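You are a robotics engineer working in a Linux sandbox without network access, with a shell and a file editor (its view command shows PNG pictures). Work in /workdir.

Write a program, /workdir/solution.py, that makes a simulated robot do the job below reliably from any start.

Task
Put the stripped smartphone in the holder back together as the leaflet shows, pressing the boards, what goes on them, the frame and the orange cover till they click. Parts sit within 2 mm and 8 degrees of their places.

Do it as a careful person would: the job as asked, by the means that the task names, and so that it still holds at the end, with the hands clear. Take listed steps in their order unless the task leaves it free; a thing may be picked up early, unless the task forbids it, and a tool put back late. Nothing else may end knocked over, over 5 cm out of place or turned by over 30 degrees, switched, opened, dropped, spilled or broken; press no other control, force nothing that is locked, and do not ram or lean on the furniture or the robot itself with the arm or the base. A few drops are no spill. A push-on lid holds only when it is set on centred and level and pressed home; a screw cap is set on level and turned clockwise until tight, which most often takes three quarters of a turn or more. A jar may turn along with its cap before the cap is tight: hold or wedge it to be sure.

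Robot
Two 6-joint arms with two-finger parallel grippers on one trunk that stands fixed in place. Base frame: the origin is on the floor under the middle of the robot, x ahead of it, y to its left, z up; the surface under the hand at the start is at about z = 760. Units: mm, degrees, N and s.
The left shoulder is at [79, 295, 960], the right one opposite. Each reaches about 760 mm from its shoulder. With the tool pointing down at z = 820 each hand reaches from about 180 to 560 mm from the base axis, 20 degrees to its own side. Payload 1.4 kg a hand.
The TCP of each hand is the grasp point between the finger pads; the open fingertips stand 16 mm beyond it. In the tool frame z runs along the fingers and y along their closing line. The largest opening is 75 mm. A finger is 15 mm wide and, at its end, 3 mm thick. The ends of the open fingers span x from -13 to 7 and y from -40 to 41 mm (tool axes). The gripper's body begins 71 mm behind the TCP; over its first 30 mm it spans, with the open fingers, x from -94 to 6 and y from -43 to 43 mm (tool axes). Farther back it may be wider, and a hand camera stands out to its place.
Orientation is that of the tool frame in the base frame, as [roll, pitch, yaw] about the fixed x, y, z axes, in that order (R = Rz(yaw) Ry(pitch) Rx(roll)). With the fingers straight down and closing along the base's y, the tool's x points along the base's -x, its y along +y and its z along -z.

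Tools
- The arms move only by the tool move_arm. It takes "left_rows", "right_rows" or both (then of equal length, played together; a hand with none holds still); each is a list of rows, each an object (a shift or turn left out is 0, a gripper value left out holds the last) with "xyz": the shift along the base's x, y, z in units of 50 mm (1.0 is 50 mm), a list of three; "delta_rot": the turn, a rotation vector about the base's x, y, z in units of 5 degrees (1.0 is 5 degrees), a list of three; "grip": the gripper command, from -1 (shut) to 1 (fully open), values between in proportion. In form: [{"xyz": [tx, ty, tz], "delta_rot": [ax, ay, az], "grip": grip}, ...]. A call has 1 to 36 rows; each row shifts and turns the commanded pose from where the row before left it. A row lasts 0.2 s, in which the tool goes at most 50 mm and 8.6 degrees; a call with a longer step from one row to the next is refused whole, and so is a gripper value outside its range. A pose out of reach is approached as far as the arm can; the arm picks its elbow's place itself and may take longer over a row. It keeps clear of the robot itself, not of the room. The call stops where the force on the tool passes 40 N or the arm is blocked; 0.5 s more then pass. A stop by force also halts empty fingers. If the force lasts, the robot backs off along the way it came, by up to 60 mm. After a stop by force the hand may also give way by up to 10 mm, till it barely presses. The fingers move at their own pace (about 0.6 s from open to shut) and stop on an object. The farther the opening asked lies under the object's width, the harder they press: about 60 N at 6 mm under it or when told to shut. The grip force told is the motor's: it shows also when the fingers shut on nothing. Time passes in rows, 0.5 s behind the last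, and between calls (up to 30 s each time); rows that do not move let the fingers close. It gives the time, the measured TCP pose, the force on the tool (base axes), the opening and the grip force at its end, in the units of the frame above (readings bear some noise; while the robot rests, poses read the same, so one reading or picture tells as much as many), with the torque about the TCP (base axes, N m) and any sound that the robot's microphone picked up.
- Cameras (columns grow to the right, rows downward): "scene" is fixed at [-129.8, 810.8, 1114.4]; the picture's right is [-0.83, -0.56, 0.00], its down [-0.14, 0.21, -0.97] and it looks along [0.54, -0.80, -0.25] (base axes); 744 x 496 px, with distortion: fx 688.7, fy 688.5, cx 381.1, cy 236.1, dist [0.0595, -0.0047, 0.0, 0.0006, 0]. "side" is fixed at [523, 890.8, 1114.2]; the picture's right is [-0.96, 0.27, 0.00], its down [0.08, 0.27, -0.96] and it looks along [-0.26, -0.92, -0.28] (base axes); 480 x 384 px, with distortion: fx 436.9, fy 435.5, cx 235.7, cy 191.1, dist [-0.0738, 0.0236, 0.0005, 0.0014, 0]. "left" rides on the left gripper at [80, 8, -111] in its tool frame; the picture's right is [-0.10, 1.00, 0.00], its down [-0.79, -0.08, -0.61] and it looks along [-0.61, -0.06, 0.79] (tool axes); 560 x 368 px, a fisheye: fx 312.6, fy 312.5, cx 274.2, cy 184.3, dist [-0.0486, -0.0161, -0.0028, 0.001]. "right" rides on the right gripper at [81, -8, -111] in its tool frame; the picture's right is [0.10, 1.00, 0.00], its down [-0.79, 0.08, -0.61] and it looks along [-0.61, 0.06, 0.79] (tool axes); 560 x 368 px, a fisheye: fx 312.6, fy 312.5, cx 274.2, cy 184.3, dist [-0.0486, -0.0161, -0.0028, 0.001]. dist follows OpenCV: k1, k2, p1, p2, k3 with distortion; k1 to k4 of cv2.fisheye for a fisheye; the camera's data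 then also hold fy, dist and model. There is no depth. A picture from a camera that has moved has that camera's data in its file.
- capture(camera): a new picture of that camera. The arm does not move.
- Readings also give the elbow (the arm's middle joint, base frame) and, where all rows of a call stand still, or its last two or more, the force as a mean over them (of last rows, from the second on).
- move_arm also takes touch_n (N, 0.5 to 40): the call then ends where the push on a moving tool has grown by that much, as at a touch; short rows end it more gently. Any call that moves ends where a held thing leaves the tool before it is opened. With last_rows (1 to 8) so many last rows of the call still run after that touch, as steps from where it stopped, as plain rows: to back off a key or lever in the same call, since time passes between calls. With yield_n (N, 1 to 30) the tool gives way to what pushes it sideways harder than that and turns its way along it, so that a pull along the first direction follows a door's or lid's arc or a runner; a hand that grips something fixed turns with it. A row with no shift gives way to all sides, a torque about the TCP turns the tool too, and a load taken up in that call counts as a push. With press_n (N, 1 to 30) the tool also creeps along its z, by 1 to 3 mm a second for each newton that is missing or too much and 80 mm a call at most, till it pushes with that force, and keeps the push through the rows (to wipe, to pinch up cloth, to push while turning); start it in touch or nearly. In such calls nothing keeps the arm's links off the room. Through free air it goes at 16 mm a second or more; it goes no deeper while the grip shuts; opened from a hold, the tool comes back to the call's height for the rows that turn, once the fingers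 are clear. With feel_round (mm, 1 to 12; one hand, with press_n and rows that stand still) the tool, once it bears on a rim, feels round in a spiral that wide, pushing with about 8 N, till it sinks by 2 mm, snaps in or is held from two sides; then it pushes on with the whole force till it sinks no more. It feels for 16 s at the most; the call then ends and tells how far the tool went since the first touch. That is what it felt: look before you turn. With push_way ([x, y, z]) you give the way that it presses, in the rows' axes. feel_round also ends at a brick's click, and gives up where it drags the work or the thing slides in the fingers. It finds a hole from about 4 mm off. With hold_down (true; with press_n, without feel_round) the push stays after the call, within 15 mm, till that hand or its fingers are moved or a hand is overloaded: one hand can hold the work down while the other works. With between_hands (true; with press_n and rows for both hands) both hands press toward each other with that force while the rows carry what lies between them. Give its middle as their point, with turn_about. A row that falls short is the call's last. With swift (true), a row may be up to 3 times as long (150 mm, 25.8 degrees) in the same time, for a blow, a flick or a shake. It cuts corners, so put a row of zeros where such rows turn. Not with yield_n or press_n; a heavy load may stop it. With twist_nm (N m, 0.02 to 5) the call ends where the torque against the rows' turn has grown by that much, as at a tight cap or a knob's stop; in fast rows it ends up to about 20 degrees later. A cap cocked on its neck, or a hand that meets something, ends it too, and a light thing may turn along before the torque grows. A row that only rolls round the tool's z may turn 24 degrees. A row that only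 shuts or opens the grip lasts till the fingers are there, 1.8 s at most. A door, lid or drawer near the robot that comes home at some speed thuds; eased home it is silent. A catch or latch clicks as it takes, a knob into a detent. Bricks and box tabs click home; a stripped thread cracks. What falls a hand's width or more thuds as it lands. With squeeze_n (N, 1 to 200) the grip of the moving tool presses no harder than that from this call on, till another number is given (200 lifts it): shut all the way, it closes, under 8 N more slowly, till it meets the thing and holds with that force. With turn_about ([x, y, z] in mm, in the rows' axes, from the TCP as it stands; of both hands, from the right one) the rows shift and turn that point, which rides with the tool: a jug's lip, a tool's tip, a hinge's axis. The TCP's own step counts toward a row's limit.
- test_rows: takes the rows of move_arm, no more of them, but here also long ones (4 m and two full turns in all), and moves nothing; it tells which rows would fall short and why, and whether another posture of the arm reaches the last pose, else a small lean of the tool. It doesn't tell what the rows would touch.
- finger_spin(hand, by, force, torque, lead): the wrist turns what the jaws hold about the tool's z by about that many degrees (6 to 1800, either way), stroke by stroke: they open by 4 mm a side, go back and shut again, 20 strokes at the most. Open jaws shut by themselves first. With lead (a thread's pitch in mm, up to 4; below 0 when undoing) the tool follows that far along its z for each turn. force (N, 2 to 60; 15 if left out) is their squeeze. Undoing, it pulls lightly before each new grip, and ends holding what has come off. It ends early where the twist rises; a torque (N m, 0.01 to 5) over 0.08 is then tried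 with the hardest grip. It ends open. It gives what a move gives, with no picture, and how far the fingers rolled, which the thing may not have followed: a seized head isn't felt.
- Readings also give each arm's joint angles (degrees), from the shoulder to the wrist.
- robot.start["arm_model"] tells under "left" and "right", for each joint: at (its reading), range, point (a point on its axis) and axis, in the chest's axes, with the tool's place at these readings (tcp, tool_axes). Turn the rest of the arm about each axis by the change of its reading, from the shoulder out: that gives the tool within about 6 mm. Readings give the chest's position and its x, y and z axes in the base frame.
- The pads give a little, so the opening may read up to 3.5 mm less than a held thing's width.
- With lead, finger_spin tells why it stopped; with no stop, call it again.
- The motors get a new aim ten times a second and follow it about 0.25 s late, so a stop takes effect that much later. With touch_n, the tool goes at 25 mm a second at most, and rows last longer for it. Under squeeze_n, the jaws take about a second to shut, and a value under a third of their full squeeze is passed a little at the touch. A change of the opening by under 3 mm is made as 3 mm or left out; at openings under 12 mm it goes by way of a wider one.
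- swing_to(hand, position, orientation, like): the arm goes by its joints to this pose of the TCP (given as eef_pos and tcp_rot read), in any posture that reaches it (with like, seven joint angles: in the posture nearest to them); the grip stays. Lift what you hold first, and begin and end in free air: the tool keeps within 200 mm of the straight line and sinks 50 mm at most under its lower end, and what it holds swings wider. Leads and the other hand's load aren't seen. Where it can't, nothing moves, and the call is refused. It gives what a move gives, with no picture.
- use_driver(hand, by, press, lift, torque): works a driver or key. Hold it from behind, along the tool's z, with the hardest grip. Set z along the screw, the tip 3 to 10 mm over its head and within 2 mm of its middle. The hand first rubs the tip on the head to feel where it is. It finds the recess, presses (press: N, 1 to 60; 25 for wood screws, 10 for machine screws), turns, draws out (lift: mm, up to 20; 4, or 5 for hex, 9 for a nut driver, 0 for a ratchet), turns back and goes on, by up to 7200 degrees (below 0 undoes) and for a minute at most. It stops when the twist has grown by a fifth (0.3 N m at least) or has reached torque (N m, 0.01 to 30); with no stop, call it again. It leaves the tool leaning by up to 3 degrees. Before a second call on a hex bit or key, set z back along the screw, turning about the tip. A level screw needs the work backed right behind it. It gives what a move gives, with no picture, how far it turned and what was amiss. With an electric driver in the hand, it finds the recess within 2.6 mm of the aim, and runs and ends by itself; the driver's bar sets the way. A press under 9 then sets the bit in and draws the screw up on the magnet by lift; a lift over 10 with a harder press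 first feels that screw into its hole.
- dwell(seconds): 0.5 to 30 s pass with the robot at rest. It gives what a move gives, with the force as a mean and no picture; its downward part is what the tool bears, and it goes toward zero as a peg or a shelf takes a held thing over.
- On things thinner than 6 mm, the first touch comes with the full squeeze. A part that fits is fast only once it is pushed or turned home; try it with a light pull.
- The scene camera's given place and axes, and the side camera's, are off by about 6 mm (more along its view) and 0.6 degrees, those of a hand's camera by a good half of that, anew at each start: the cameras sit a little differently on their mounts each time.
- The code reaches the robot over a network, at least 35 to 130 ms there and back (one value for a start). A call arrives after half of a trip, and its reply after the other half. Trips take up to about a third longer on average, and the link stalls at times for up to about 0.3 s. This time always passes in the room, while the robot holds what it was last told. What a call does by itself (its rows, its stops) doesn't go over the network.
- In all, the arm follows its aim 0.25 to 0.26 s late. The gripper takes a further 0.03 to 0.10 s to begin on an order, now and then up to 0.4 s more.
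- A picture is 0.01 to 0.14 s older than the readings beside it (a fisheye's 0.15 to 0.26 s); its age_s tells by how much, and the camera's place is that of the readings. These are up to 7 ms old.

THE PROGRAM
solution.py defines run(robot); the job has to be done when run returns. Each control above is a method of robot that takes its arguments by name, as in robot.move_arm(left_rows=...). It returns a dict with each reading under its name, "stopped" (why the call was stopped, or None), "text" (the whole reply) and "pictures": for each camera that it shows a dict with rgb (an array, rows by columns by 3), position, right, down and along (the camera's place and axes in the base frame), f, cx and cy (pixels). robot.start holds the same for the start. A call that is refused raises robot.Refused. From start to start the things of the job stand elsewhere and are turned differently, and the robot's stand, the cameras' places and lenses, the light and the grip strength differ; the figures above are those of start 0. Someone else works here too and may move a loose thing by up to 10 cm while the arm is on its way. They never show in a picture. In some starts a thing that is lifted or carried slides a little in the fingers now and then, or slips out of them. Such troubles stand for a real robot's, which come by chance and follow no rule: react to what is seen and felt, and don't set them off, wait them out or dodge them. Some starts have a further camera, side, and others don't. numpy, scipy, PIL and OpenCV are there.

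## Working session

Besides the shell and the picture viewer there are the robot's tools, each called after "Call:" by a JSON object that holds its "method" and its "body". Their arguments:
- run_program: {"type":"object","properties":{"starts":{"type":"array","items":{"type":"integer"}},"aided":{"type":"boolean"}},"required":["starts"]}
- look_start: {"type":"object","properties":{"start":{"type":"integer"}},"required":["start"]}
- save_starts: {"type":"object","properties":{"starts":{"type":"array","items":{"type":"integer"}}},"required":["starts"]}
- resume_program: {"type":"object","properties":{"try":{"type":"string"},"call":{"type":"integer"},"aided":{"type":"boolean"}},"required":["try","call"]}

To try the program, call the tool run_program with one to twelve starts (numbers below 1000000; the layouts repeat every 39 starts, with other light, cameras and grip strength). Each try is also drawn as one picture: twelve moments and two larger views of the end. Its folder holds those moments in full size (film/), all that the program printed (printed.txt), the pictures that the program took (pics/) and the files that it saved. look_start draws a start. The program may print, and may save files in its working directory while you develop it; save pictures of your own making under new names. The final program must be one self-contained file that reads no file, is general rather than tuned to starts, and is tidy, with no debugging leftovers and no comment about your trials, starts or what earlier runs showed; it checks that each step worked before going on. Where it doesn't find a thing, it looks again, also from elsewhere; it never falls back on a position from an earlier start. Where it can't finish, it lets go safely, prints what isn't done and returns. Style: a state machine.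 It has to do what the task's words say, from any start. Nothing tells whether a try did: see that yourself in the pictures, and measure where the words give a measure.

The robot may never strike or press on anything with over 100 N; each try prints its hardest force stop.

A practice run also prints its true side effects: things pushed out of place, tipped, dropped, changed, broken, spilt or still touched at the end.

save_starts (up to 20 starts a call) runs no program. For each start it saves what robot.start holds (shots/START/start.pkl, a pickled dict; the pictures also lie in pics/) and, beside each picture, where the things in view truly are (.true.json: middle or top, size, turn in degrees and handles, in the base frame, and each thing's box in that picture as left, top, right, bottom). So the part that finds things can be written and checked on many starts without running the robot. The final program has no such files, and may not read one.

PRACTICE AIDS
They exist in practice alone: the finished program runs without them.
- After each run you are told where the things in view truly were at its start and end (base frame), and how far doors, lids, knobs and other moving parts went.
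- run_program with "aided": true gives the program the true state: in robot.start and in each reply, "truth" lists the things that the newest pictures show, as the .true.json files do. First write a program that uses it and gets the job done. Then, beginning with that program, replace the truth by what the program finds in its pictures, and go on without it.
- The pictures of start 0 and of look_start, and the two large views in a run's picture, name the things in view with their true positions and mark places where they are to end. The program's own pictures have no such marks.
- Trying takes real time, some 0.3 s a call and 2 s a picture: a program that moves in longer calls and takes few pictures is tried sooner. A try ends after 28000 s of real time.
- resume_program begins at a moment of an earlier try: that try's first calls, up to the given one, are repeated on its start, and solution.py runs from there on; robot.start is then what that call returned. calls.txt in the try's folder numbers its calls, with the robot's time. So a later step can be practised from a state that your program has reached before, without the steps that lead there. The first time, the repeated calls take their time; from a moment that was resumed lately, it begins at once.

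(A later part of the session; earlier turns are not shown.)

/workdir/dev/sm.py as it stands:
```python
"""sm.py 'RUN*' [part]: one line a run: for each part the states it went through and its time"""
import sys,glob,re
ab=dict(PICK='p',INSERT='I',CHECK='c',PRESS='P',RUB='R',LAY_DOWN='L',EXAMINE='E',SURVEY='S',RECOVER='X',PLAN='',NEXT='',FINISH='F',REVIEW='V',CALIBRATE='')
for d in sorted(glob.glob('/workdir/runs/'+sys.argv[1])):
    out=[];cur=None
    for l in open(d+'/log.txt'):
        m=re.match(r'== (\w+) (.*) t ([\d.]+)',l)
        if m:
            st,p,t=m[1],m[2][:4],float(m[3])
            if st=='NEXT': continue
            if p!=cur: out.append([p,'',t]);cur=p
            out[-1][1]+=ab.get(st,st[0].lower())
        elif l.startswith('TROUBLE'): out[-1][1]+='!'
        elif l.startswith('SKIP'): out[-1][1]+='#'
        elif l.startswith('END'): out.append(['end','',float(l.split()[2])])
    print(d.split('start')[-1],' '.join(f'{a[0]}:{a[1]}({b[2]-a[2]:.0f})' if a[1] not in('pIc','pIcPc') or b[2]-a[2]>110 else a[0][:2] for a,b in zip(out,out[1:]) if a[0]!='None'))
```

Call:
{"method": "run_program", "body": {"starts": [208,209,210,215,217,221,224,225,226,228,231,233]}}

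```text
start 208: the program ran to its end; ended at 1220 s after 909 calls; force stops 0; side effects: none; picture: runs/033_start208/film.png
truly, at the start (base frame, mm): earpiece middle [575.0, 230.0, 769.0], turned -55.0 degrees; selfie camera middle [371.0, 293.0, 769.0], turned 48.0 degrees; headphone module middle [323.0, -62.0, 769.0], turned 12.0 degrees; vibration motor middle [326.0, 316.0, 769.0], turned -37.0 degrees; slim battery middle [328.0, -2.0, 769.0], turned -45.0 degrees; logic board middle [525.0, 275.0, 776.0], turned -90.0 degrees; charging board middle [540.0, 5.0, 776.0], turned -90.0 degrees; main camera middle [429.0, 313.0, 769.0], turned 37.0 degrees; wide camera middle [569.0, 115.0, 769.0], turned 129.0 degrees; shield can middle [360.0, 275.0, 775.0], turned -90.0 degrees; sim reader middle [361.0, 155.0, 776.0], turned -92.0 degrees; loudspeaker middle [566.0, 255.0, 769.0], turned 178.0 degrees; link strip middle [355.0, 134.0, 770.0], turned -125.0 degrees; connector clip middle [413.0, 65.0, 775.0], turned -90.0 degrees; mid frame middle [519.0, 411.0, 771.0], turned 94.0 degrees; rear cover middle [458.0, -119.0, 771.0], turned 25.0 degrees
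truly, at the end (base frame, mm): slim battery middle [510.0, 126.0, 788.0], turned -90.0 degrees; logic board middle [510.0, 171.0, 788.0], turned -90.0 degrees; charging board middle [504.0, 87.0, 788.0], turned -90.0 degrees; loudspeaker middle [497.0, 87.0, 790.0], turned 91.0 degrees; link strip middle [511.0, 126.0, 790.0], turned 89.0 degrees; connector clip middle [511.0, 160.0, 793.0], turned -89.0 degrees; mid frame middle [510.0, 141.0, 790.0], turned -90.0 degrees; rear cover middle [510.0, 141.0, 792.0], turned -90.0 degrees; job board middle [455.0, 140.0, 766.0], turned -90.0 degrees; picture frame strut middle [525.0, -526.0, 798.0], turned to 0.0 degrees (shut -88.0, open 0.0); phone chassis middle [510.0, 141.0, 785.0], turned -90.0 degrees; phone holder middle [510.0, 133.0, 775.0], turned -90.0 degrees; picture frame middle [603.0, -526.0, 818.0], turned 90.0 degrees
truly, parts that move: picture frame strut turns from -88 (shut) to 0 (open) degrees: 0 at the start, 0 to 0 on the way, 0 at the end
The phone is assembled.

start 209: the program ran to its end; ended at 2707 s after 2041 calls; force stops 4, the hardest at 42 N; side effects: none; picture: runs/033_start209/film.png
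truly, at the start (base frame, mm): earpiece middle [229.0, -179.0, 769.0], turned 104.0 degrees; selfie camera middle [216.0, 107.0, 766.0], turned 55.0 degrees; headphone module middle [274.0, -193.0, 769.0], turned 90.0 degrees; vibration motor middle [335.0, -34.0, 769.0], turned -23.0 degrees; slim battery middle [299.0, -255.0, 769.0], turned -132.0 degrees; logic board middle [425.0, 75.0, 776.0], turned -90.0 degrees; charging board middle [440.0, -195.0, 776.0], turned -90.0 degrees; main camera middle [231.0, 30.0, 769.0], turned -140.0 degrees; wide camera middle [474.0, -49.0, 769.0], turned 40.0 degrees; shield can middle [260.0, 75.0, 775.0], turned -90.0 degrees; sim reader middle [260.0, -45.0, 775.0], turned -90.0 degrees; loudspeaker middle [461.0, 74.0, 769.0], turned 28.0 degrees; link strip middle [238.0, -66.0, 769.0], turned 102.0 degrees; connector clip middle [313.0, -135.0, 775.0], turned -90.0 degrees; mid frame middle [354.0, 247.0, 771.0], turned -17.0 degrees; rear cover middle [329.0, -375.0, 771.0], turned -14.0 degrees
truly, at the end (base frame, mm): earpiece middle [443.0, -131.0, 791.0], turned 64.0 degrees; selfie camera middle [306.0, -96.0, 770.0], turned 4.0 degrees; headphone module middle [424.0, -221.0, 778.0], turned 65.0 degrees; vibration motor middle [363.0, -338.0, 771.0], turned -102.0 degrees; slim battery middle [299.0, 0.0, 769.0], turned 120.0 degrees; logic board middle [435.0, -151.0, 788.0], turned -116.0 degrees; charging board middle [395.0, -257.0, 772.0], turned -10.0 degrees; main camera middle [428.0, -137.0, 793.0], turned 155.0 degrees; wide camera middle [451.0, -147.0, 791.0], turned -25.0 degrees; shield can middle [421.0, -154.0, 789.0], turned -116.0 degrees; sim reader middle [444.0, -164.0, 787.0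], turned -116.0 degrees; loudspeaker middle [320.0, -60.0, 769.0], turned 90.0 degrees; link strip middle [416.0, -72.0, 785.0], turned 93.0 degrees; connector clip middle [414.0, -37.0, 788.0], turned -87.0 degrees; mid frame middle [354.0, 247.0, 771.0], turned -17.0 degrees; rear cover middle [330.0, -375.0, 771.0], turned -14.0 degrees
Not done: shield can, loudspeaker, battery, link strip, connector clip, mid frame, rear cover

start 210: the program ran to its end; ended at 1598 s after 1102 calls; force stops 1, the hardest at 40 N; side effects: none; picture: runs/033_start210/film.png
truly, at the start (base frame, mm): earpiece middle [371.0, -122.0, 769.0], turned 175.0 degrees; selfie camera middle [313.0, -21.0, 769.0], turned 154.0 degrees; headphone module middle [222.0, 147.0, 769.0], turned -40.0 degrees; vibration motor middle [217.0, -138.0, 765.0], turned 89.0 degrees; slim battery middle [307.0, 170.0, 769.0], turned 94.0 degrees; logic board middle [425.0, 175.0, 776.0], turned -90.0 degrees; charging board middle [440.0, -95.0, 776.0], turned -90.0 degrees; main camera middle [429.0, 383.0, 763.0], turned 137.0 degrees; wide camera middle [406.0, -124.0, 769.0], turned 150.0 degrees; shield can middle [260.0, 175.0, 775.0], turned -90.0 degrees; sim reader middle [260.0, 55.0, 775.0], turned -90.0 degrees; loudspeaker middle [403.0, 150.0, 769.0], turned 177.0 degrees; link strip middle [232.0, 52.0, 766.0], turned 134.0 degrees; connector clip middle [313.0, -35.0, 775.0], turned -90.0 degrees; mid frame middle [352.0, 273.0, 771.0], turned -170.0 degrees; rear cover middle [380.0, -236.0, 771.0], turned 6.0 degrees
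truly, at the end (base frame, mm): headphone module middle [427.0, 98.0, 788.0], turned -90.0 degrees; slim battery middle [410.0, 25.0, 788.0], turned -90.0 degrees; logic board middle [410.0, 71.0, 788.0], turned -90.0 degrees; charging board middle [404.0, -14.0, 788.0], turned -89.0 degrees; main camera middle [398.0, 81.0, 791.0], turned 92.0 degrees; wide camera middle [422.0, 81.0, 790.0], turned 90.0 degrees; shield can middle [399.0, 62.0, 789.0], turned -89.0 degrees; sim reader middle [423.0, 62.0, 789.0], turned -89.0 degrees; loudspeaker middle [397.0, -14.0, 790.0], turned -89.0 degrees; link strip middle [412.0, 25.0, 790.0], turned 91.0 degrees; connector clip middle [411.0, 60.0, 793.0], turned -90.0 degrees; mid frame middle [410.0, 40.0, 790.0], turned -90.0 degrees; rear cover middle [410.0, 40.0, 792.0], turned -90.0 degrees; picture frame strut middle [425.0, -626.0, 798.0], turned to 0.0 degrees (shut -88.0, open 0.0); job board middle [355.0, 40.0, 766.0], turned -90.0 degrees; phone chassis middle [410.0, 40.0, 785.0], turned -90.0 degrees
truly, parts that move: picture frame strut turns from -88 (shut) to 0 (open) degrees: 0 at the start, 0 to 0 on the way, 0 at the end
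The phone is assembled.

start 215: the program ran to its end; ended at 1296 s after 957 calls; force stops 0; side effects: none; picture: runs/033_start215/film.png
truly, at the start (base frame, mm): earpiece middle [506.0, -106.0, 769.0], turned -136.0 degrees; selfie camera middle [310.0, -65.0, 763.0], turned 84.0 degrees; headphone module middle [401.0, 269.0, 769.0], turned -49.0 degrees; vibration motor middle [360.0, -170.0, 769.0], turned 85.0 degrees; slim battery middle [416.0, -145.0, 769.0], turned -110.0 degrees; logic board middle [525.0, 175.0, 776.0], turned -90.0 degrees; charging board middle [540.0, -95.0, 776.0], turned -90.0 degrees; main camera middle [365.0, 119.0, 769.0], turned 89.0 degrees; wide camera middle [395.0, -11.0, 769.0], turned -123.0 degrees; shield can middle [360.0, 175.0, 775.0], turned -90.0 degrees; sim reader middle [360.0, 55.0, 775.0], turned -90.0 degrees; loudspeaker middle [462.0, -294.0, 767.0], turned 155.0 degrees; link strip middle [329.0, 15.0, 766.0], turned -141.0 degrees; connector clip middle [413.0, -35.0, 775.0], turned -90.0 degrees; mid frame middle [517.0, 359.0, 771.0], turned 63.0 degrees; rear cover middle [553.0, -271.0, 771.0], turned -93.0 degrees
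truly, at the end (base frame, mm): headphone module middle [527.0, 98.0, 788.0], turned 90.0 degrees; slim battery middle [510.0, 25.0, 788.0], turned -90.0 degrees; logic board middle [510.0, 71.0, 788.0], turned -90.0 degrees; charging board middle [504.0, -14.0, 788.0], turned -91.0 degrees; main camera middle [497.0, 81.0, 791.0], turned 90.0 degrees; wide camera middle [522.0, 81.0, 790.0], turned -91.0 degrees; shield can middle [498.0, 62.0, 789.0], turned -88.0 degrees; sim reader middle [523.0, 63.0, 789.0], turned -88.0 degrees; link strip middle [511.0, 25.0, 790.0], turned 90.0 degrees; connector clip middle [511.0, 60.0, 793.0], turned -90.0 degrees; mid frame middle [510.0, 40.0, 790.0], turned -90.0 degrees; rear cover middle [510.0, 40.0, 792.0], turned -90.0 degrees; job board middle [455.0, 40.0, 766.0], turned -90.0 degrees; picture frame strut middle [525.0, -626.0, 798.0], turned to 0.0 degrees (shut -88.0, open 0.0); phone chassis middle [510.0, 40.0, 785.0], turned -90.0 degrees; phone holder middle [510.0, 33.0, 775.0], turned -90.0 degrees
truly, parts that move: picture frame strut turns from -88 (shut) to 0 (open) degrees: 0 at the start, 0 to 0 on the way, 0 at the end
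The phone is assembled.

start 217: the program ran to its end; ended at 1942 s after 1501 calls; force stops 0; side effects: none; picture: runs/033_start217/film.png
truly, at the start (base frame, mm): earpiece middle [393.0, -5.0, 769.0], turned -2.0 degrees; selfie camera middle [525.0, -143.0, 769.0], turned -123.0 degrees; headphone module middle [361.0, 173.0, 764.0], turned -69.0 degrees; vibration motor middle [630.0, -253.0, 769.0], turned 67.0 degrees; slim battery middle [446.0, -264.0, 769.0], turned -50.0 degrees; logic board middle [575.0, 125.0, 776.0], turned -90.0 degrees; charging board middle [590.0, -145.0, 776.0], turned -90.0 degrees; main camera middle [357.0, -79.0, 763.0], turned -124.0 degrees; wide camera middle [446.0, -196.0, 769.0], turned 81.0 degrees; shield can middle [410.0, 125.0, 775.0], turned -90.0 degrees; sim reader middle [410.0, 5.0, 775.0], turned -90.0 degrees; loudspeaker middle [388.0, 88.0, 769.0], turned 125.0 degrees; link strip middle [430.0, -47.0, 769.0], turned 111.0 degrees; connector clip middle [463.0, -85.0, 775.0], turned -90.0 degrees; mid frame middle [418.0, 242.0, 771.0], turned 5.0 degrees; rear cover middle [577.0, -314.0, 771.0], turned -87.0 degrees
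truly, at the end (base frame, mm): earpiece middle [559.0, 52.0, 788.0], turned 90.0 degrees; selfie camera middle [542.0, 50.0, 788.0], turned -180.0 degrees; headphone module middle [576.0, 48.0, 788.0], turned -90.0 degrees; vibration motor middle [577.0, -64.0, 788.0], turned 44.0 degrees; slim battery middle [560.0, -24.0, 788.0], turned -90.0 degrees; logic board middle [559.0, 21.0, 788.0], turned -90.0 degrees; charging board middle [553.0, -64.0, 788.0], turned -90.0 degrees; main camera middle [547.0, 31.0, 791.0], turned -91.0 degrees; wide camera middle [571.0, 31.0, 790.0], turned 87.0 degrees; shield can middle [548.0, 12.0, 789.0], turned -90.0 degrees; sim reader middle [572.0, 13.0, 789.0], turned -89.0 degrees; loudspeaker middle [546.0, -64.0, 790.0], turned 90.0 degrees; link strip middle [561.0, -25.0, 790.0], turned 90.0 degrees; connector clip middle [561.0, 10.0, 793.0], turned -89.0 degrees; mid frame middle [559.0, -10.0, 790.0], turned -90.0 degrees; rear cover middle [559.0, -10.0, 792.0], turned -90.0 degrees
The phone is assembled.

start 221: the program ran to its end; ended at 1401 s after 982 calls; force stops 1, the hardest at 40 N; side effects: none; picture: runs/033_start221/film.png
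truly, at the start (base frame, mm): earpiece middle [373.0, -180.0, 769.0], turned 175.0 degrees; selfie camera middle [262.0, -19.0, 763.0], turned 105.0 degrees; headphone module middle [280.0, 249.0, 769.0], turned -104.0 degrees; vibration motor middle [258.0, 166.0, 763.0], turned -109.0 degrees; slim battery middle [325.0, -134.0, 769.0], turned -167.0 degrees; logic board middle [475.0, 225.0, 776.0], turned -90.0 degrees; charging board middle [490.0, -45.0, 776.0], turned -90.0 degrees; main camera middle [400.0, 428.0, 766.0], turned -18.0 degrees; wide camera middle [389.0, -43.0, 769.0], turned 137.0 degrees; shield can middle [310.0, 225.0, 775.0], turned -90.0 degrees; sim reader middle [310.0, 105.0, 775.0], turned -90.0 degrees; loudspeaker middle [330.0, 197.0, 769.0], turned 135.0 degrees; link strip middle [340.0, 312.0, 769.0], turned -145.0 degrees; connector clip middle [363.0, 15.0, 775.0], turned -90.0 degrees; mid frame middle [473.0, 360.0, 771.0], turned -99.0 degrees; rear cover middle [473.0, -156.0, 771.0], turned 146.0 degrees
truly, at the end (base frame, mm): slim battery middle [460.0, 75.0, 788.0], turned -90.0 degrees; logic board middle [460.0, 121.0, 788.0], turned -90.0 degrees; main camera middle [447.0, 131.0, 791.0], turned -90.0 degrees; wide camera middle [472.0, 131.0, 790.0], turned 1.0 degrees; shield can middle [448.0, 112.0, 789.0], turned -90.0 degrees; sim reader middle [473.0, 113.0, 789.0], turned -90.0 degrees; link strip middle [461.0, 75.0, 790.0], turned -90.0 degrees; mid frame middle [460.0, 90.0, 790.0], turned -90.0 degrees; rear cover middle [460.0, 90.0, 792.0], turned -90.0 degrees; job board middle [405.0, 90.0, 766.0], turned -90.0 degrees; picture frame strut middle [475.0, -576.0, 798.0], turned to 0.0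 degrees (shut -88.0, open 0.0); phone chassis middle [460.0, 90.0, 785.0], turned -90.0 degrees; phone holder middle [460.0, 83.0, 775.0], turned -90.0 degrees; picture frame middle [553.0, -576.0, 818.0], turned 90.0 degrees; suction cup middle [650.0, 390.0, 781.0], turned 90.0 degrees
truly, parts that move: picture frame strut turns from -88 (shut) to 0 (open) degrees: 0 at the start, 0 to 0 on the way, 0 at the end
The phone is assembled.

start 224: the program ran to its end; ended at 1979 s after 1357 calls; force stops 0; side effects: none; picture: runs/033_start224/film.png
truly, at the start (base frame, mm): earpiece middle [571.0, -122.0, 769.0], turned 26.0 degrees; selfie camera middle [321.0, 265.0, 769.0], turned 49.0 degrees; headphone module middle [325.0, -5.0, 769.0], turned -67.0 degrees; vibration motor middle [405.0, 331.0, 769.0], turned 87.0 degrees; slim battery middle [369.0, -138.0, 769.0], turned 153.0 degrees; logic board middle [525.0, 175.0, 776.0], turned -90.0 degrees; charging board middle [540.0, -95.0, 776.0], turned -90.0 degrees; main camera middle [362.0, 293.0, 769.0], turned -115.0 degrees; wide camera middle [309.0, 86.0, 765.0], turned -7.0 degrees; shield can middle [360.0, 175.0, 775.0], turned -90.0 degrees; sim reader middle [360.0, 55.0, 775.0], turned -90.0 degrees; loudspeaker middle [389.0, 127.0, 769.0], turned -84.0 degrees; link strip middle [391.0, -218.0, 769.0], turned 55.0 degrees; connector clip middle [413.0, -35.0, 775.0], turned -90.0 degrees; mid frame middle [498.0, 376.0, 771.0], turned -15.0 degrees; rear cover middle [529.0, -289.0, 771.0], turned 116.0 degrees
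truly, at the end (base frame, mm): slim battery middle [510.0, 25.0, 788.0], turned -90.0 degrees; logic board middle [510.0, 71.0, 788.0], turned -90.0 degrees; charging board middle [504.0, -14.0, 788.0], turned -91.0 degrees; main camera middle [497.0, 81.0, 791.0], turned 180.0 degrees; wide camera middle [522.0, 81.0, 790.0], turned -1.0 degrees; shield can middle [498.0, 62.0, 789.0], turned -90.0 degrees; sim reader middle [523.0, 63.0, 789.0], turned -92.0 degrees; loudspeaker middle [497.0, -14.0, 790.0], turned -89.0 degrees; link strip middle [511.0, 25.0, 790.0], turned -90.0 degrees; mid frame middle [510.0, 40.0, 790.0], turned -90.0 degrees; rear cover middle [510.0, 40.0, 792.0], turned -90.0 degrees; job board middle [455.0, 40.0, 766.0], turned -90.0 degrees; picture frame strut middle [525.0, -626.0, 798.0], turned to 0.0 degrees (shut -88.0, open 0.0); phone chassis middle [510.0, 40.0, 785.0], turned -90.0 degrees; phone holder middle [510.0, 33.0, 775.0], turned -90.0 degrees
truly, parts that move: picture frame strut turns from -88 (shut) to 0 (open) degrees: 0 at the start, 0 to 0 on the way, 0 at the end
The phone is assembled.

start 225: the program ran to its end; ended at 2710 s after 2142 calls; force stops 0; side effects: none; picture: runs/033_start225/film.png
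truly, at the start (base frame, mm): earpiece middle [512.0, 275.0, 769.0], turned -111.0 degrees; selfie camera middle [645.0, 293.0, 769.0], turned -177.0 degrees; headphone module middle [484.0, 270.0, 769.0], turned 169.0 degrees; vibration motor middle [475.0, 35.0, 769.0], turned 45.0 degrees; slim battery middle [628.0, -168.0, 769.0], turned -154.0 degrees; logic board middle [625.0, 225.0, 776.0], turned -90.0 degrees; charging board middle [640.0, -45.0, 776.0], turned -90.0 degrees; main camera middle [431.0, 35.0, 769.0], turned -47.0 degrees; wide camera middle [603.0, -47.0, 769.0], turned -170.0 degrees; shield can middle [460.0, 225.0, 775.0], turned -90.0 degrees; sim reader middle [460.0, 105.0, 775.0], turned -90.0 degrees; loudspeaker middle [423.0, 86.0, 769.0], turned 53.0 degrees; link strip middle [446.0, 309.0, 766.0], turned -155.0 degrees; connector clip middle [513.0, 15.0, 775.0], turned -90.0 degrees; mid frame middle [561.0, 414.0, 771.0], turned 14.0 degrees; rear cover middle [489.0, -166.0, 771.0], turned -43.0 degrees
truly, at the end (base frame, mm): earpiece middle [659.0, 112.0, 791.0], turned -124.0 degrees; selfie camera middle [645.0, 120.0, 791.0], turned 146.0 degrees; headphone module middle [672.0, 99.0, 791.0], turned 56.0 degrees; vibration motor middle [608.0, 6.0, 791.0], turned 33.0 degrees; slim battery middle [628.0, -168.0, 769.0], turned -154.0 degrees; logic board middle [642.0, 87.0, 791.0], turned -124.0 degrees; charging board middle [590.0, 20.0, 791.0], turned -124.0 degrees; main camera middle [611.0, 132.0, 785.0], turned -91.0 degrees; wide camera middle [439.0, -10.0, 769.0], turned 180.0 degrees; shield can middle [628.0, 86.0, 792.0], turned -124.0 degrees; sim reader middle [649.0, 73.0, 792.0], turned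 -123.0 degrees; loudspeaker middle [423.0, 86.0, 769.0], turned 53.0 degrees; link strip middle [442.0, 309.0, 766.0], turned -155.0 degrees; connector clip middle [513.0, 15.0, 775.0], turned -90.0 degrees; mid frame middle [561.0, 414.0, 771.0], turned 14.0 degrees; rear cover middle [489.0, -166.0, 771.0], turned -42.0 degrees
Not done: wide camera, main camera, loudspeaker, battery, link strip, connector clip, mid frame, rear cover

start 226: the program ran to its end; ended at 2023 s after 1375 calls; force stops 0; side effects: none; picture: runs/033_start226/film.png
truly, at the start (base frame, mm): earpiece middle [429.0, 213.0, 769.0], turned 60.0 degrees; selfie camera middle [550.0, -160.0, 769.0], turned -112.0 degrees; headphone module middle [425.0, 58.0, 769.0], turned 130.0 degrees; vibration motor middle [463.0, 153.0, 769.0], turned -10.0 degrees; slim battery middle [448.0, -162.0, 769.0], turned 176.0 degrees; logic board middle [625.0, 175.0, 776.0], turned -90.0 degrees; charging board middle [640.0, -95.0, 776.0], turned -90.0 degrees; main camera middle [424.0, 259.0, 769.0], turned 66.0 degrees; wide camera middle [534.0, 354.0, 769.0], turned -31.0 degrees; shield can middle [460.0, 175.0, 775.0], turned -90.0 degrees; sim reader middle [460.0, 55.0, 775.0], turned -90.0 degrees; loudspeaker middle [509.0, -123.0, 769.0], turned 59.0 degrees; link strip middle [462.0, 238.0, 769.0], turned -75.0 degrees; connector clip middle [513.0, -35.0, 775.0], turned -90.0 degrees; mid frame middle [633.0, 338.0, 771.0], turned -72.0 degrees; rear cover middle [692.0, -190.0, 771.0], turned 3.0 degrees
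truly, at the end (base frame, mm): earpiece middle [610.0, 101.0, 788.0], turned 90.0 degrees; headphone module middle [627.0, 97.0, 788.0], turned 90.0 degrees; vibration motor middle [627.0, -15.0, 788.0], turned -113.0 degrees; slim battery middle [610.0, 25.0, 788.0], turned -90.0 degrees; logic board middle [610.0, 70.0, 788.0], turned -90.0 degrees; charging board middle [604.0, -14.0, 788.0], turned -90.0 degrees; main camera middle [597.0, 80.0, 791.0], turned 0.0 degrees; wide camera middle [622.0, 81.0, 790.0], turned -90.0 degrees; shield can middle [598.0, 62.0, 789.0], turned -90.0 degrees; sim reader middle [623.0, 62.0, 789.0], turned -90.0 degrees; loudspeaker middle [597.0, -14.0, 790.0], turned 90.0 degrees; link strip middle [611.0, 25.0, 790.0], turned -91.0 degrees; connector clip middle [512.0, -30.0, 770.0], turned -145.0 degrees; mid frame middle [610.0, 40.0, 790.0], turned -90.0 degrees; rear cover middle [610.0, 40.0, 793.0], turned -90.0 degrees
Not done: connector clip, rear cover

start 228: the program ran to its end; ended at 1803 s after 1270 calls; force stops 0; side effects: none; picture: runs/033_start228/film.png
truly, at the start (base frame, mm): earpiece middle [515.0, 277.0, 769.0], turned 109.0 degrees; selfie camera middle [666.0, -97.0, 769.0], turned 175.0 degrees; headphone module middle [415.0, 284.0, 766.0], turned 0.0 degrees; vibration motor middle [526.0, -185.0, 769.0], turned -120.0 degrees; slim battery middle [471.0, -125.0, 769.0], turned 141.0 degrees; logic board middle [625.0, 225.0, 776.0], turned -90.0 degrees; charging board middle [640.0, -45.0, 776.0], turned -90.0 degrees; main camera middle [641.0, 327.0, 769.0], turned -8.0 degrees; wide camera middle [429.0, 336.0, 769.0], turned -38.0 degrees; shield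 can middle [460.0, 225.0, 775.0], turned -90.0 degrees; sim reader middle [460.0, 105.0, 775.0], turned -90.0 degrees; loudspeaker middle [428.0, 154.0, 769.0], turned -25.0 degrees; link strip middle [411.0, -46.0, 763.0], turned -90.0 degrees; connector clip middle [513.0, 15.0, 775.0], turned -90.0 degrees; mid frame middle [524.0, 401.0, 771.0], turned -52.0 degrees; rear cover middle [661.0, -200.0, 771.0], turned -22.0 degrees
truly, at the end (base frame, mm): earpiece middle [610.0, 151.0, 788.0], turned 90.0 degrees; headphone module middle [626.0, 148.0, 788.0], turned 90.0 degrees; slim battery middle [609.0, 75.0, 788.0], turned -90.0 degrees; logic board middle [609.0, 121.0, 788.0], turned -90.0 degrees; charging board middle [603.0, 36.0, 788.0], turned -89.0 degrees; main camera middle [597.0, 131.0, 791.0], turned -1.0 degrees; wide camera middle [621.0, 131.0, 790.0], turned -90.0 degrees; shield can middle [598.0, 112.0, 789.0], turned -89.0 degrees; sim reader middle [622.0, 113.0, 789.0], turned -90.0 degrees; loudspeaker middle [596.0, 36.0, 790.0], turned -89.0 degrees; link strip middle [611.0, 75.0, 790.0], turned -90.0 degrees; connector clip middle [611.0, 110.0, 793.0], turned -89.0 degrees; mid frame middle [609.0, 90.0, 790.0], turned -90.0 degrees; rear cover middle [609.0, 90.0, 792.0], turned -90.0 degrees; job board middle [555.0, 90.0, 766.0], turned -90.0 degrees
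The phone is assembled.

start 231: the program ran to its end; ended at 2722 s after 2227 calls; force stops 0; side effects: none; picture: runs/033_start231/film.png
truly, at the start (base frame, mm): earpiece middle [525.0, -200.0, 769.0], turned 123.0 degrees; selfie camera middle [660.0, 221.0, 769.0], turned -177.0 degrees; headphone module middle [658.0, -180.0, 769.0], turned -107.0 degrees; vibration motor middle [464.0, 155.0, 769.0], turned 64.0 degrees; slim battery middle [457.0, -143.0, 769.0], turned 118.0 degrees; logic board middle [625.0, 125.0, 776.0], turned -90.0 degrees; charging board middle [640.0, -145.0, 776.0], turned -90.0 degrees; main camera middle [682.0, 284.0, 769.0], turned -141.0 degrees; wide camera middle [489.0, 187.0, 769.0], turned -119.0 degrees; shield can middle [460.0, 125.0, 775.0], turned -90.0 degrees; sim reader middle [460.0, 5.0, 775.0], turned -90.0 degrees; loudspeaker middle [561.0, -186.0, 769.0], turned 27.0 degrees; link strip middle [457.0, -34.0, 769.0], turned -27.0 degrees; connector clip middle [513.0, -85.0, 775.0], turned -90.0 degrees; mid frame middle [564.0, 294.0, 771.0], turned -114.0 degrees; rear cover middle [574.0, -325.0, 771.0], turned -123.0 degrees
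truly, at the end (base frame, mm): earpiece middle [503.0, 81.0, 775.0], turned 114.0 degrees; selfie camera middle [508.0, 75.0, 774.0], turned -123.0 degrees; headphone module middle [528.0, 102.0, 779.0], turned -34.0 degrees; vibration motor middle [620.0, 40.0, 802.0], turned -141.0 degrees; slim battery middle [457.0, -143.0, 769.0], turned 118.0 degrees; logic board middle [541.0, 73.0, 782.0], turned -34.0 degrees; charging board middle [607.0, 21.0, 797.0], turned -34.0 degrees; main camera middle [681.0, 284.0, 769.0], turned -141.0 degrees; wide camera middle [440.0, 26.0, 769.0], turned 180.0 degrees; shield can middle [492.0, -9.0, 768.0], turned -90.0 degrees; sim reader middle [555.0, 80.0, 786.0], turned -33.0 degrees; loudspeaker middle [561.0, -186.0, 769.0], turned 27.0 degrees; link strip middle [457.0, -34.0, 769.0], turned -27.0 degrees; connector clip middle [513.0, -85.0, 775.0], turned -90.0 degrees; mid frame middle [563.0, 294.0, 771.0], turned -114.0 degrees; rear cover middle [574.0, -325.0, 771.0], turned -122.0 degrees
Not done: shield can, wide camera, main camera, loudspeaker, battery, link strip, connector clip, mid frame, rear cover

start 233: the program ran to its end; ended at 1528 s after 1039 calls; force stops 0; side effects: none; picture: runs/033_start233/film.png
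truly, at the start (base frame, mm): earpiece middle [302.0, -156.0, 763.0], turned -24.0 degrees; selfie camera middle [579.0, 97.0, 769.0], turned 53.0 degrees; headphone module middle [364.0, 154.0, 769.0], turned 172.0 degrees; vibration motor middle [365.0, 67.0, 769.0], turned -13.0 degrees; slim battery middle [344.0, -93.0, 769.0], turned 14.0 degrees; logic board middle [525.0, 125.0, 776.0], turned -90.0 degrees; charging board middle [540.0, -145.0, 776.0], turned -90.0 degrees; main camera middle [442.0, -30.0, 769.0], turned 136.0 degrees; wide camera middle [347.0, -141.0, 769.0], turned -69.0 degrees; shield can middle [360.0, 125.0, 775.0], turned -90.0 degrees; sim reader middle [360.0, 5.0, 775.0], turned -90.0 degrees; loudspeaker middle [543.0, -333.0, 769.0], turned -18.0 degrees; link strip middle [408.0, 97.0, 769.0], turned 70.0 degrees; connector clip middle [413.0, -85.0, 775.0], turned -90.0 degrees; mid frame middle [445.0, 281.0, 771.0], turned -176.0 degrees; rear cover middle [415.0, -276.0, 771.0], turned 111.0 degrees
truly, at the end (base frame, mm): selfie camera middle [493.0, 50.0, 788.0], turned 0.0 degrees; headphone module middle [527.0, 48.0, 788.0], turned -90.0 degrees; vibration motor middle [527.0, -65.0, 788.0], turned -46.0 degrees; slim battery middle [509.0, -25.0, 788.0], turned -90.0 degrees; logic board middle [510.0, 21.0, 788.0], turned -90.0 degrees; charging board middle [504.0, -64.0, 788.0], turned -89.0 degrees; main camera middle [497.0, 31.0, 791.0], turned -90.0 degrees; wide camera middle [522.0, 31.0, 790.0], turned 179.0 degrees; shield can middle [498.0, 12.0, 789.0], turned -89.0 degrees; sim reader middle [523.0, 13.0, 789.0], turned -91.0 degrees; loudspeaker middle [497.0, -64.0, 790.0], turned 91.0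 degrees; link strip middle [511.0, -25.0, 790.0], turned 91.0 degrees; connector clip middle [511.0, 10.0, 793.0], turned -92.0 degrees; mid frame middle [510.0, -10.0, 790.0], turned -90.0 degrees; rear cover middle [510.0, -10.0, 792.0], turned -90.0 degrees
The phone is assembled.
```

```bash
cd /workdir/dev; python sm.py '033*'
```

```text
208 head:EpIc(97) se earp:pIc(123) vi char:apIc(66) lo si sh wide:EpIc(86) ma lo ba link:aESpIcPc(139) co mi rear:pLpIc(93)
209 he self:EEpLEpLEpIc(178) ea vi char:apIc(71) lo si sh wide:EpIc(85) ma lo batt:pILpILpILpILpILpIL#(780) link:pIcpXcPcpXcpXcpXc#(188) conn:pIcEEpp!XEp!XEpXEpXEpXEp#V(439) loud:cEEp!XEEEp!XEpILV(363) char:cPcV(46) shie:cE(27)
210 head:EpIc(103) self:ppIc(66) ea vibr:EpXESEp!XEpLEpLEpIc(388) char:apIc(62) lo si sh wi main:EpIc(63) lo batt:ppIc(68) link:apIcPc(68) co mid :p!XEpIc(195) rear:pLpIc(88)
215 he self:EpIc(68) ea vibr:pEEpIc(79) char:a(5) self:cRc(33) char:apIc(70) lo sim :pIcPc(111) sh wi ma loud:EpLpIc(105) ba link:apIcPc(85) conn:pIcpIc(120) mi re
217 head:EpLEpIc(152) se earp:pLpIc(94) vibr:EpLpIc(107) char:apIc(60) lo si shie:pILpIcPc(257) wi main:EpIc(67) lo ba link:a(6) earp:cpLEpIc(104) link:apIcPc(86) co mid :pILpIc(276) rear:pLpIc(152)
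221 he self:EpIc(94) earp:pEEpLpIc(139) vibr:EpIc(64) char:apIc(66) lo si sh wi main:EpLEpLEpLEpLEpIc(321) lo ba link:apIcPc(76) co mi re
224 head:EpILpIc(252) self:EpIc(96) earp:ppLpIc(103) vibr:pXEpIc(93) char:apIc(70) lo si sh wide:E(13) mid :EpL(65) wide:pESEpLEpLEpLEpLEpIc(345) ma lo ba link:apIcpIcPc(218) conn:pIcP!XcpIc(141) mi re
225 he se ea vi char:apLpIc(108) logi:pIcPc(147) si sh wide:pEEpI!XLpILpI!XLpI!XLpIL#(823) main:pILpILpEpILpILpILpIc#(1108)
226 head:EpLpIc(124) self:pLpIc(93) ea vibr:pXEpIc(141) char:apIc(75) logi:pIcPc(115) sim :pIcPc(112) sh wide:pEEpIc(82) main:EpIc(67) lo ba link:apIcPc(92) conn:pXESESESE#(233) mid :pLpIcPc(163) rear:EpLEpIcESESESE!XE!#(387)
228 head:EpLpIc(153) self:pLpIc(137) ea vibr:pLpIc(127) char:apLpIc(119) lo si sh wide:EpIc(105) ma lo batt:pLpIc(109) link:apXEpIcPc(174) co mi rear:p!XEpLpIcPc(186)
231 head:pLpIc(107) se earp:pLpIc(98) vibr:pIc(112) char:a(12) self:cRc(26) char:apIc(69) lo si shie:pIcRcRcpXcpILpILpILpILpIL#(1120) wide:pILpILpILpILpIL(882)
233 he se earp:EpLEpLEpLEpLEpIc(283) vi char:apIc(92) lo si sh wi ma loud:EpIc(76) ba link:apIcPc(66) co mid :pILpIc(224) re
```

```bash
cd /workdir/dev; sed -n 222,345p src/70_job.py; cat lg pl
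```

```text
            if sure or part in self.doubtful or part not in bench.poses:
                bench.note(part, find.pose)
                (self.doubtful.discard if sure else self.doubtful.add)(part)
        return State.NEXT

    def next(self):
        if self.spare_clicks < 0:
            return State.REVIEW
        self.part, self.suspects = self.due, None
        if self.part is None:
            return State.FINISH
        if self.part.clicks and not self.audited:
            return State.AUDIT
        return State.PLAN if self.part in self.bench.poses else self.setback(State.SURVEY)

    def audit(self):
        """Makes sure that work beside them has left the small parts that don't click in their pockets."""
        bench, views, self.audited = self.bench, [], True
        for part in [part for part in bench.seated if part.small and not part.clicks]:
            views = [view for view in views if np.linalg.norm(view.target - part.seat[:3, 3]) < 45]
            placed, views = self.sight(part, views)
            if placed is None or not sits_well(part, to_twist(inverse(bench.seat(part)) @ placed)):
                self.part, self.touches, self.hold = part, [], None
                bench.seated.remove(part)
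                self.planners.pop(part, None)
                return self.setback(State.CHECK)
        return State.NEXT

    def review(self):
        """Takes up again, nearest first, the parts that may have been heard to come out."""
        bench = self.bench
        if self.suspects is None:
            fast = [part for part in bench.seated if part.clicks]
            here = apply(self.arm.hand, TIP)
            self.suspects = fast[-1:] if fast[-1].shell else \
                sorted(fast, key=lambda part: np.linalg.norm((bench.seat(part)[:3, 3] - here)[:2]) + part.radius)
        if not self.suspects:
            self.unexplained += 1
            return State.NEXT
        self.part, self.touches, self.springs = self.suspects.pop(0), [], 0
        bench.seated.remove(self.part)
        return State.CHECK

    def examine(self):
        """Looks at the part from near by, or for it round where it was last."""
        part, bench = self.part, self.bench
        point = self.lost_at = apply(bench.poses.pop(part), part.middle) if part in bench.poses else self.lost_at
        views = self.look_round(point, [], 3)
        rivals = [other for other in bench.parts if other.small and part.small and other is not part
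                  and (other in self.doubtful or other not in bench.poses)]
        hidden, least = self.others([part, *rivals]), max(-0.05 - 0.03 * self.setbacks[part], -0.2) + 0.3 * (not part.small)
        found = take_stock(views, [part, *rivals], hidden, [], [(least, True, 0.04)], point[:2])
        if part not in found or found[part].score < 0.2:
            found |= take_stock(views, [part], self.others([part]), [], [(0.4, True, 0.04)])
        for other, find in found.items():
            log(f"  examined {other.name} {find.score:.2f} {find.level}", tw(find.pose))  # dev
            if other is part or find.score > 0.2:
                bench.note(other, fit_lying(views, other, find.pose))
                self.doubtful.add(other)
        if part not in found:
            self.shunned.append((part, point[:2]))
            log("  not here", point)  # dev
            return self.setback(State.NEXT)
        for view in views: view.part = bench.poses[part]  # dev
        if np.linalg.norm(apply(bench.poses[part], part.middle) - point) > 25:
            return self.setback(State.EXAMINE)
        self.doubtful.discard(part)
        self.examined = part, found[part].score
        return State.PLAN

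    def plan(self):
        """Chooses the next move of the part or, if it is hemmed in, of a neighbour."""
        part, bench = self.part, self.bench
        placed = bench.poses[part]
        if part in self.doubtful:
            return State.EXAMINE
        self.hold = self.planner.next_move(aside=part is not self.due)
        if self.hold:
            log("  hold", self.hold.kind, round(self.hold.cost, 1), self.hold.grasp.grip.middle, self.hold.settled is not None and tw(self.hold.settled))  # dev
            return State.PICK
        gaps = {other: gap_to(apply(placed, part.skirt), [(there, other.blocks)]) + 5 * self.setbacks[other]
                for other, there in bench.poses.items() if other is not part and other not in bench.seated}
        if part is self.due and min(gaps.values(), default=math.inf) < 20 and not over_holder(placed[:3, 3]):
            self.setbacks[part] += 1
            self.part = min(gaps, key=gaps.get)
            return self.setback(State.PLAN)
        if part is self.due and over_holder(placed[:3, 3]):
            self.touches = self.touches[-1:]
            return self.setback(State.PRESS if part.clicks and self.touches != [State.PRESS] else State.RUB)
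        return self.setback(State.EXAMINE if part is self.due else State.NEXT)

    # -- states: moving things

    def pick(self):
        part, hold = self.part, self.hold
        arm, grasp, placed = self.use(hold.arm), hold.grasp, hold.turned
        arm.travel(arm.joints_for(shift(z=HOVER) @ placed @ grasp.hand), hold.opening)
        (examined, sureness), self.examined = self.examined, (None, 0.0)
        seen = self.spot([self.look()], placed, 8)
        if seen is None and examined is not part:
            return self.setback(State.CHECK if over_holder(placed[:3, 3]) and self.setbacks[part] % 2 else State.EXAMINE)
        placed = placed if seen is None else seen
        self.bench.poses[part] = placed
        if self.planner.pick_cost(hold, placed)[0] == math.inf:
            return self.setback(State.PLAN)
        for attempt in range(4):
            placed = self.bench.poses[part] = self.surround(placed, 0.15 * attempt, attempt > 0)
            log("  at grasp", arm.count, tw(inverse(placed @ grasp.hand) @ arm.hand), arm.q / DEG)  # dev
            if not self.shut_on(placed):
                if self.crosswise:
                    self.bench.poses[part] = placed @ turn("z", 90)
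                    arm.lift(HOVER)
                    return self.setback(State.PLAN)
                self.planner.blame(hold)
                if examined is part and sureness < 0.15:
                    self.shunned.append((part, self.bench.poses.pop(part)[:2, 3]))
                    arm.lift(HOVER)
                    return self.setback(State.NEXT)
                return self.setback(State.RECOVER)
            standing_out = apply(inverse(self.held), tip_corners(grasp.grip.width))[:, 2].min()
            log("  shut", arm.opening - grasp.grip.width, "out", standing_out, grasp.grip.floor)  # dev
            leeway = (2.7 if part.guide is Guide.NOTHING else 1.2) + 0.2 * attempt
            if hold.laid is not None or standing_out > grasp.grip.floor - leeway or attempt == 3:
                break
#!/bin/bash
# lg RUN [from-regex] [lines]
sed -n "/${2:-CALIB}/,\$p" /workdir/runs/$1/log.txt | grep -v "== NEXT" | sed 's/ cpu [0-9]*//; s/  */ /g; s/\[ /[/g' | head -${3:-400}
#!/bin/bash
# pl 'glob' firstword : one line a run for a part
for d in /workdir/runs/$1; do [ -f $d/log.txt ] && awk -v n=$(basename $d) -v p=$2 '/^== /{on=($3==p && $2!="AUDIT")} on&&/hold|shut|missed|landed|cornered|level|sight|pressed|rubbed|opened|TROUBLE|^== (PRESS|RUB|EXAMINE|LAY|SURVEY)/{s=$0; gsub(/ +/," ",s); sub(/ t [0-9.]+ cpu.*/,"",s); if(s~/^==/){split(s,w," ");s=" ="w[2]}; sub(/landed [0-9]+ \[[^]]*\] ->/,"L",s); sub(/pressed \[[^]]*\]/,"P",s); if(s~/ P /)sub(/ \[.*/,"",s); sub(/sight [a-z ]* score/,"S",s); if(s~/opened/){sub(/opened.*snap.: /,"O ",s);sub(/, .pop.: /,"-",s);sub(/}/,"",s)}; if(s~/hold/)sub(/\) .*/,")",s); o=o s} END{if(o)print n, o}' $d/log.txt; done | sed "s/\[ /[/g; s/'//g; s/ \]/]/g" | cut -c1-${3:-600}
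```

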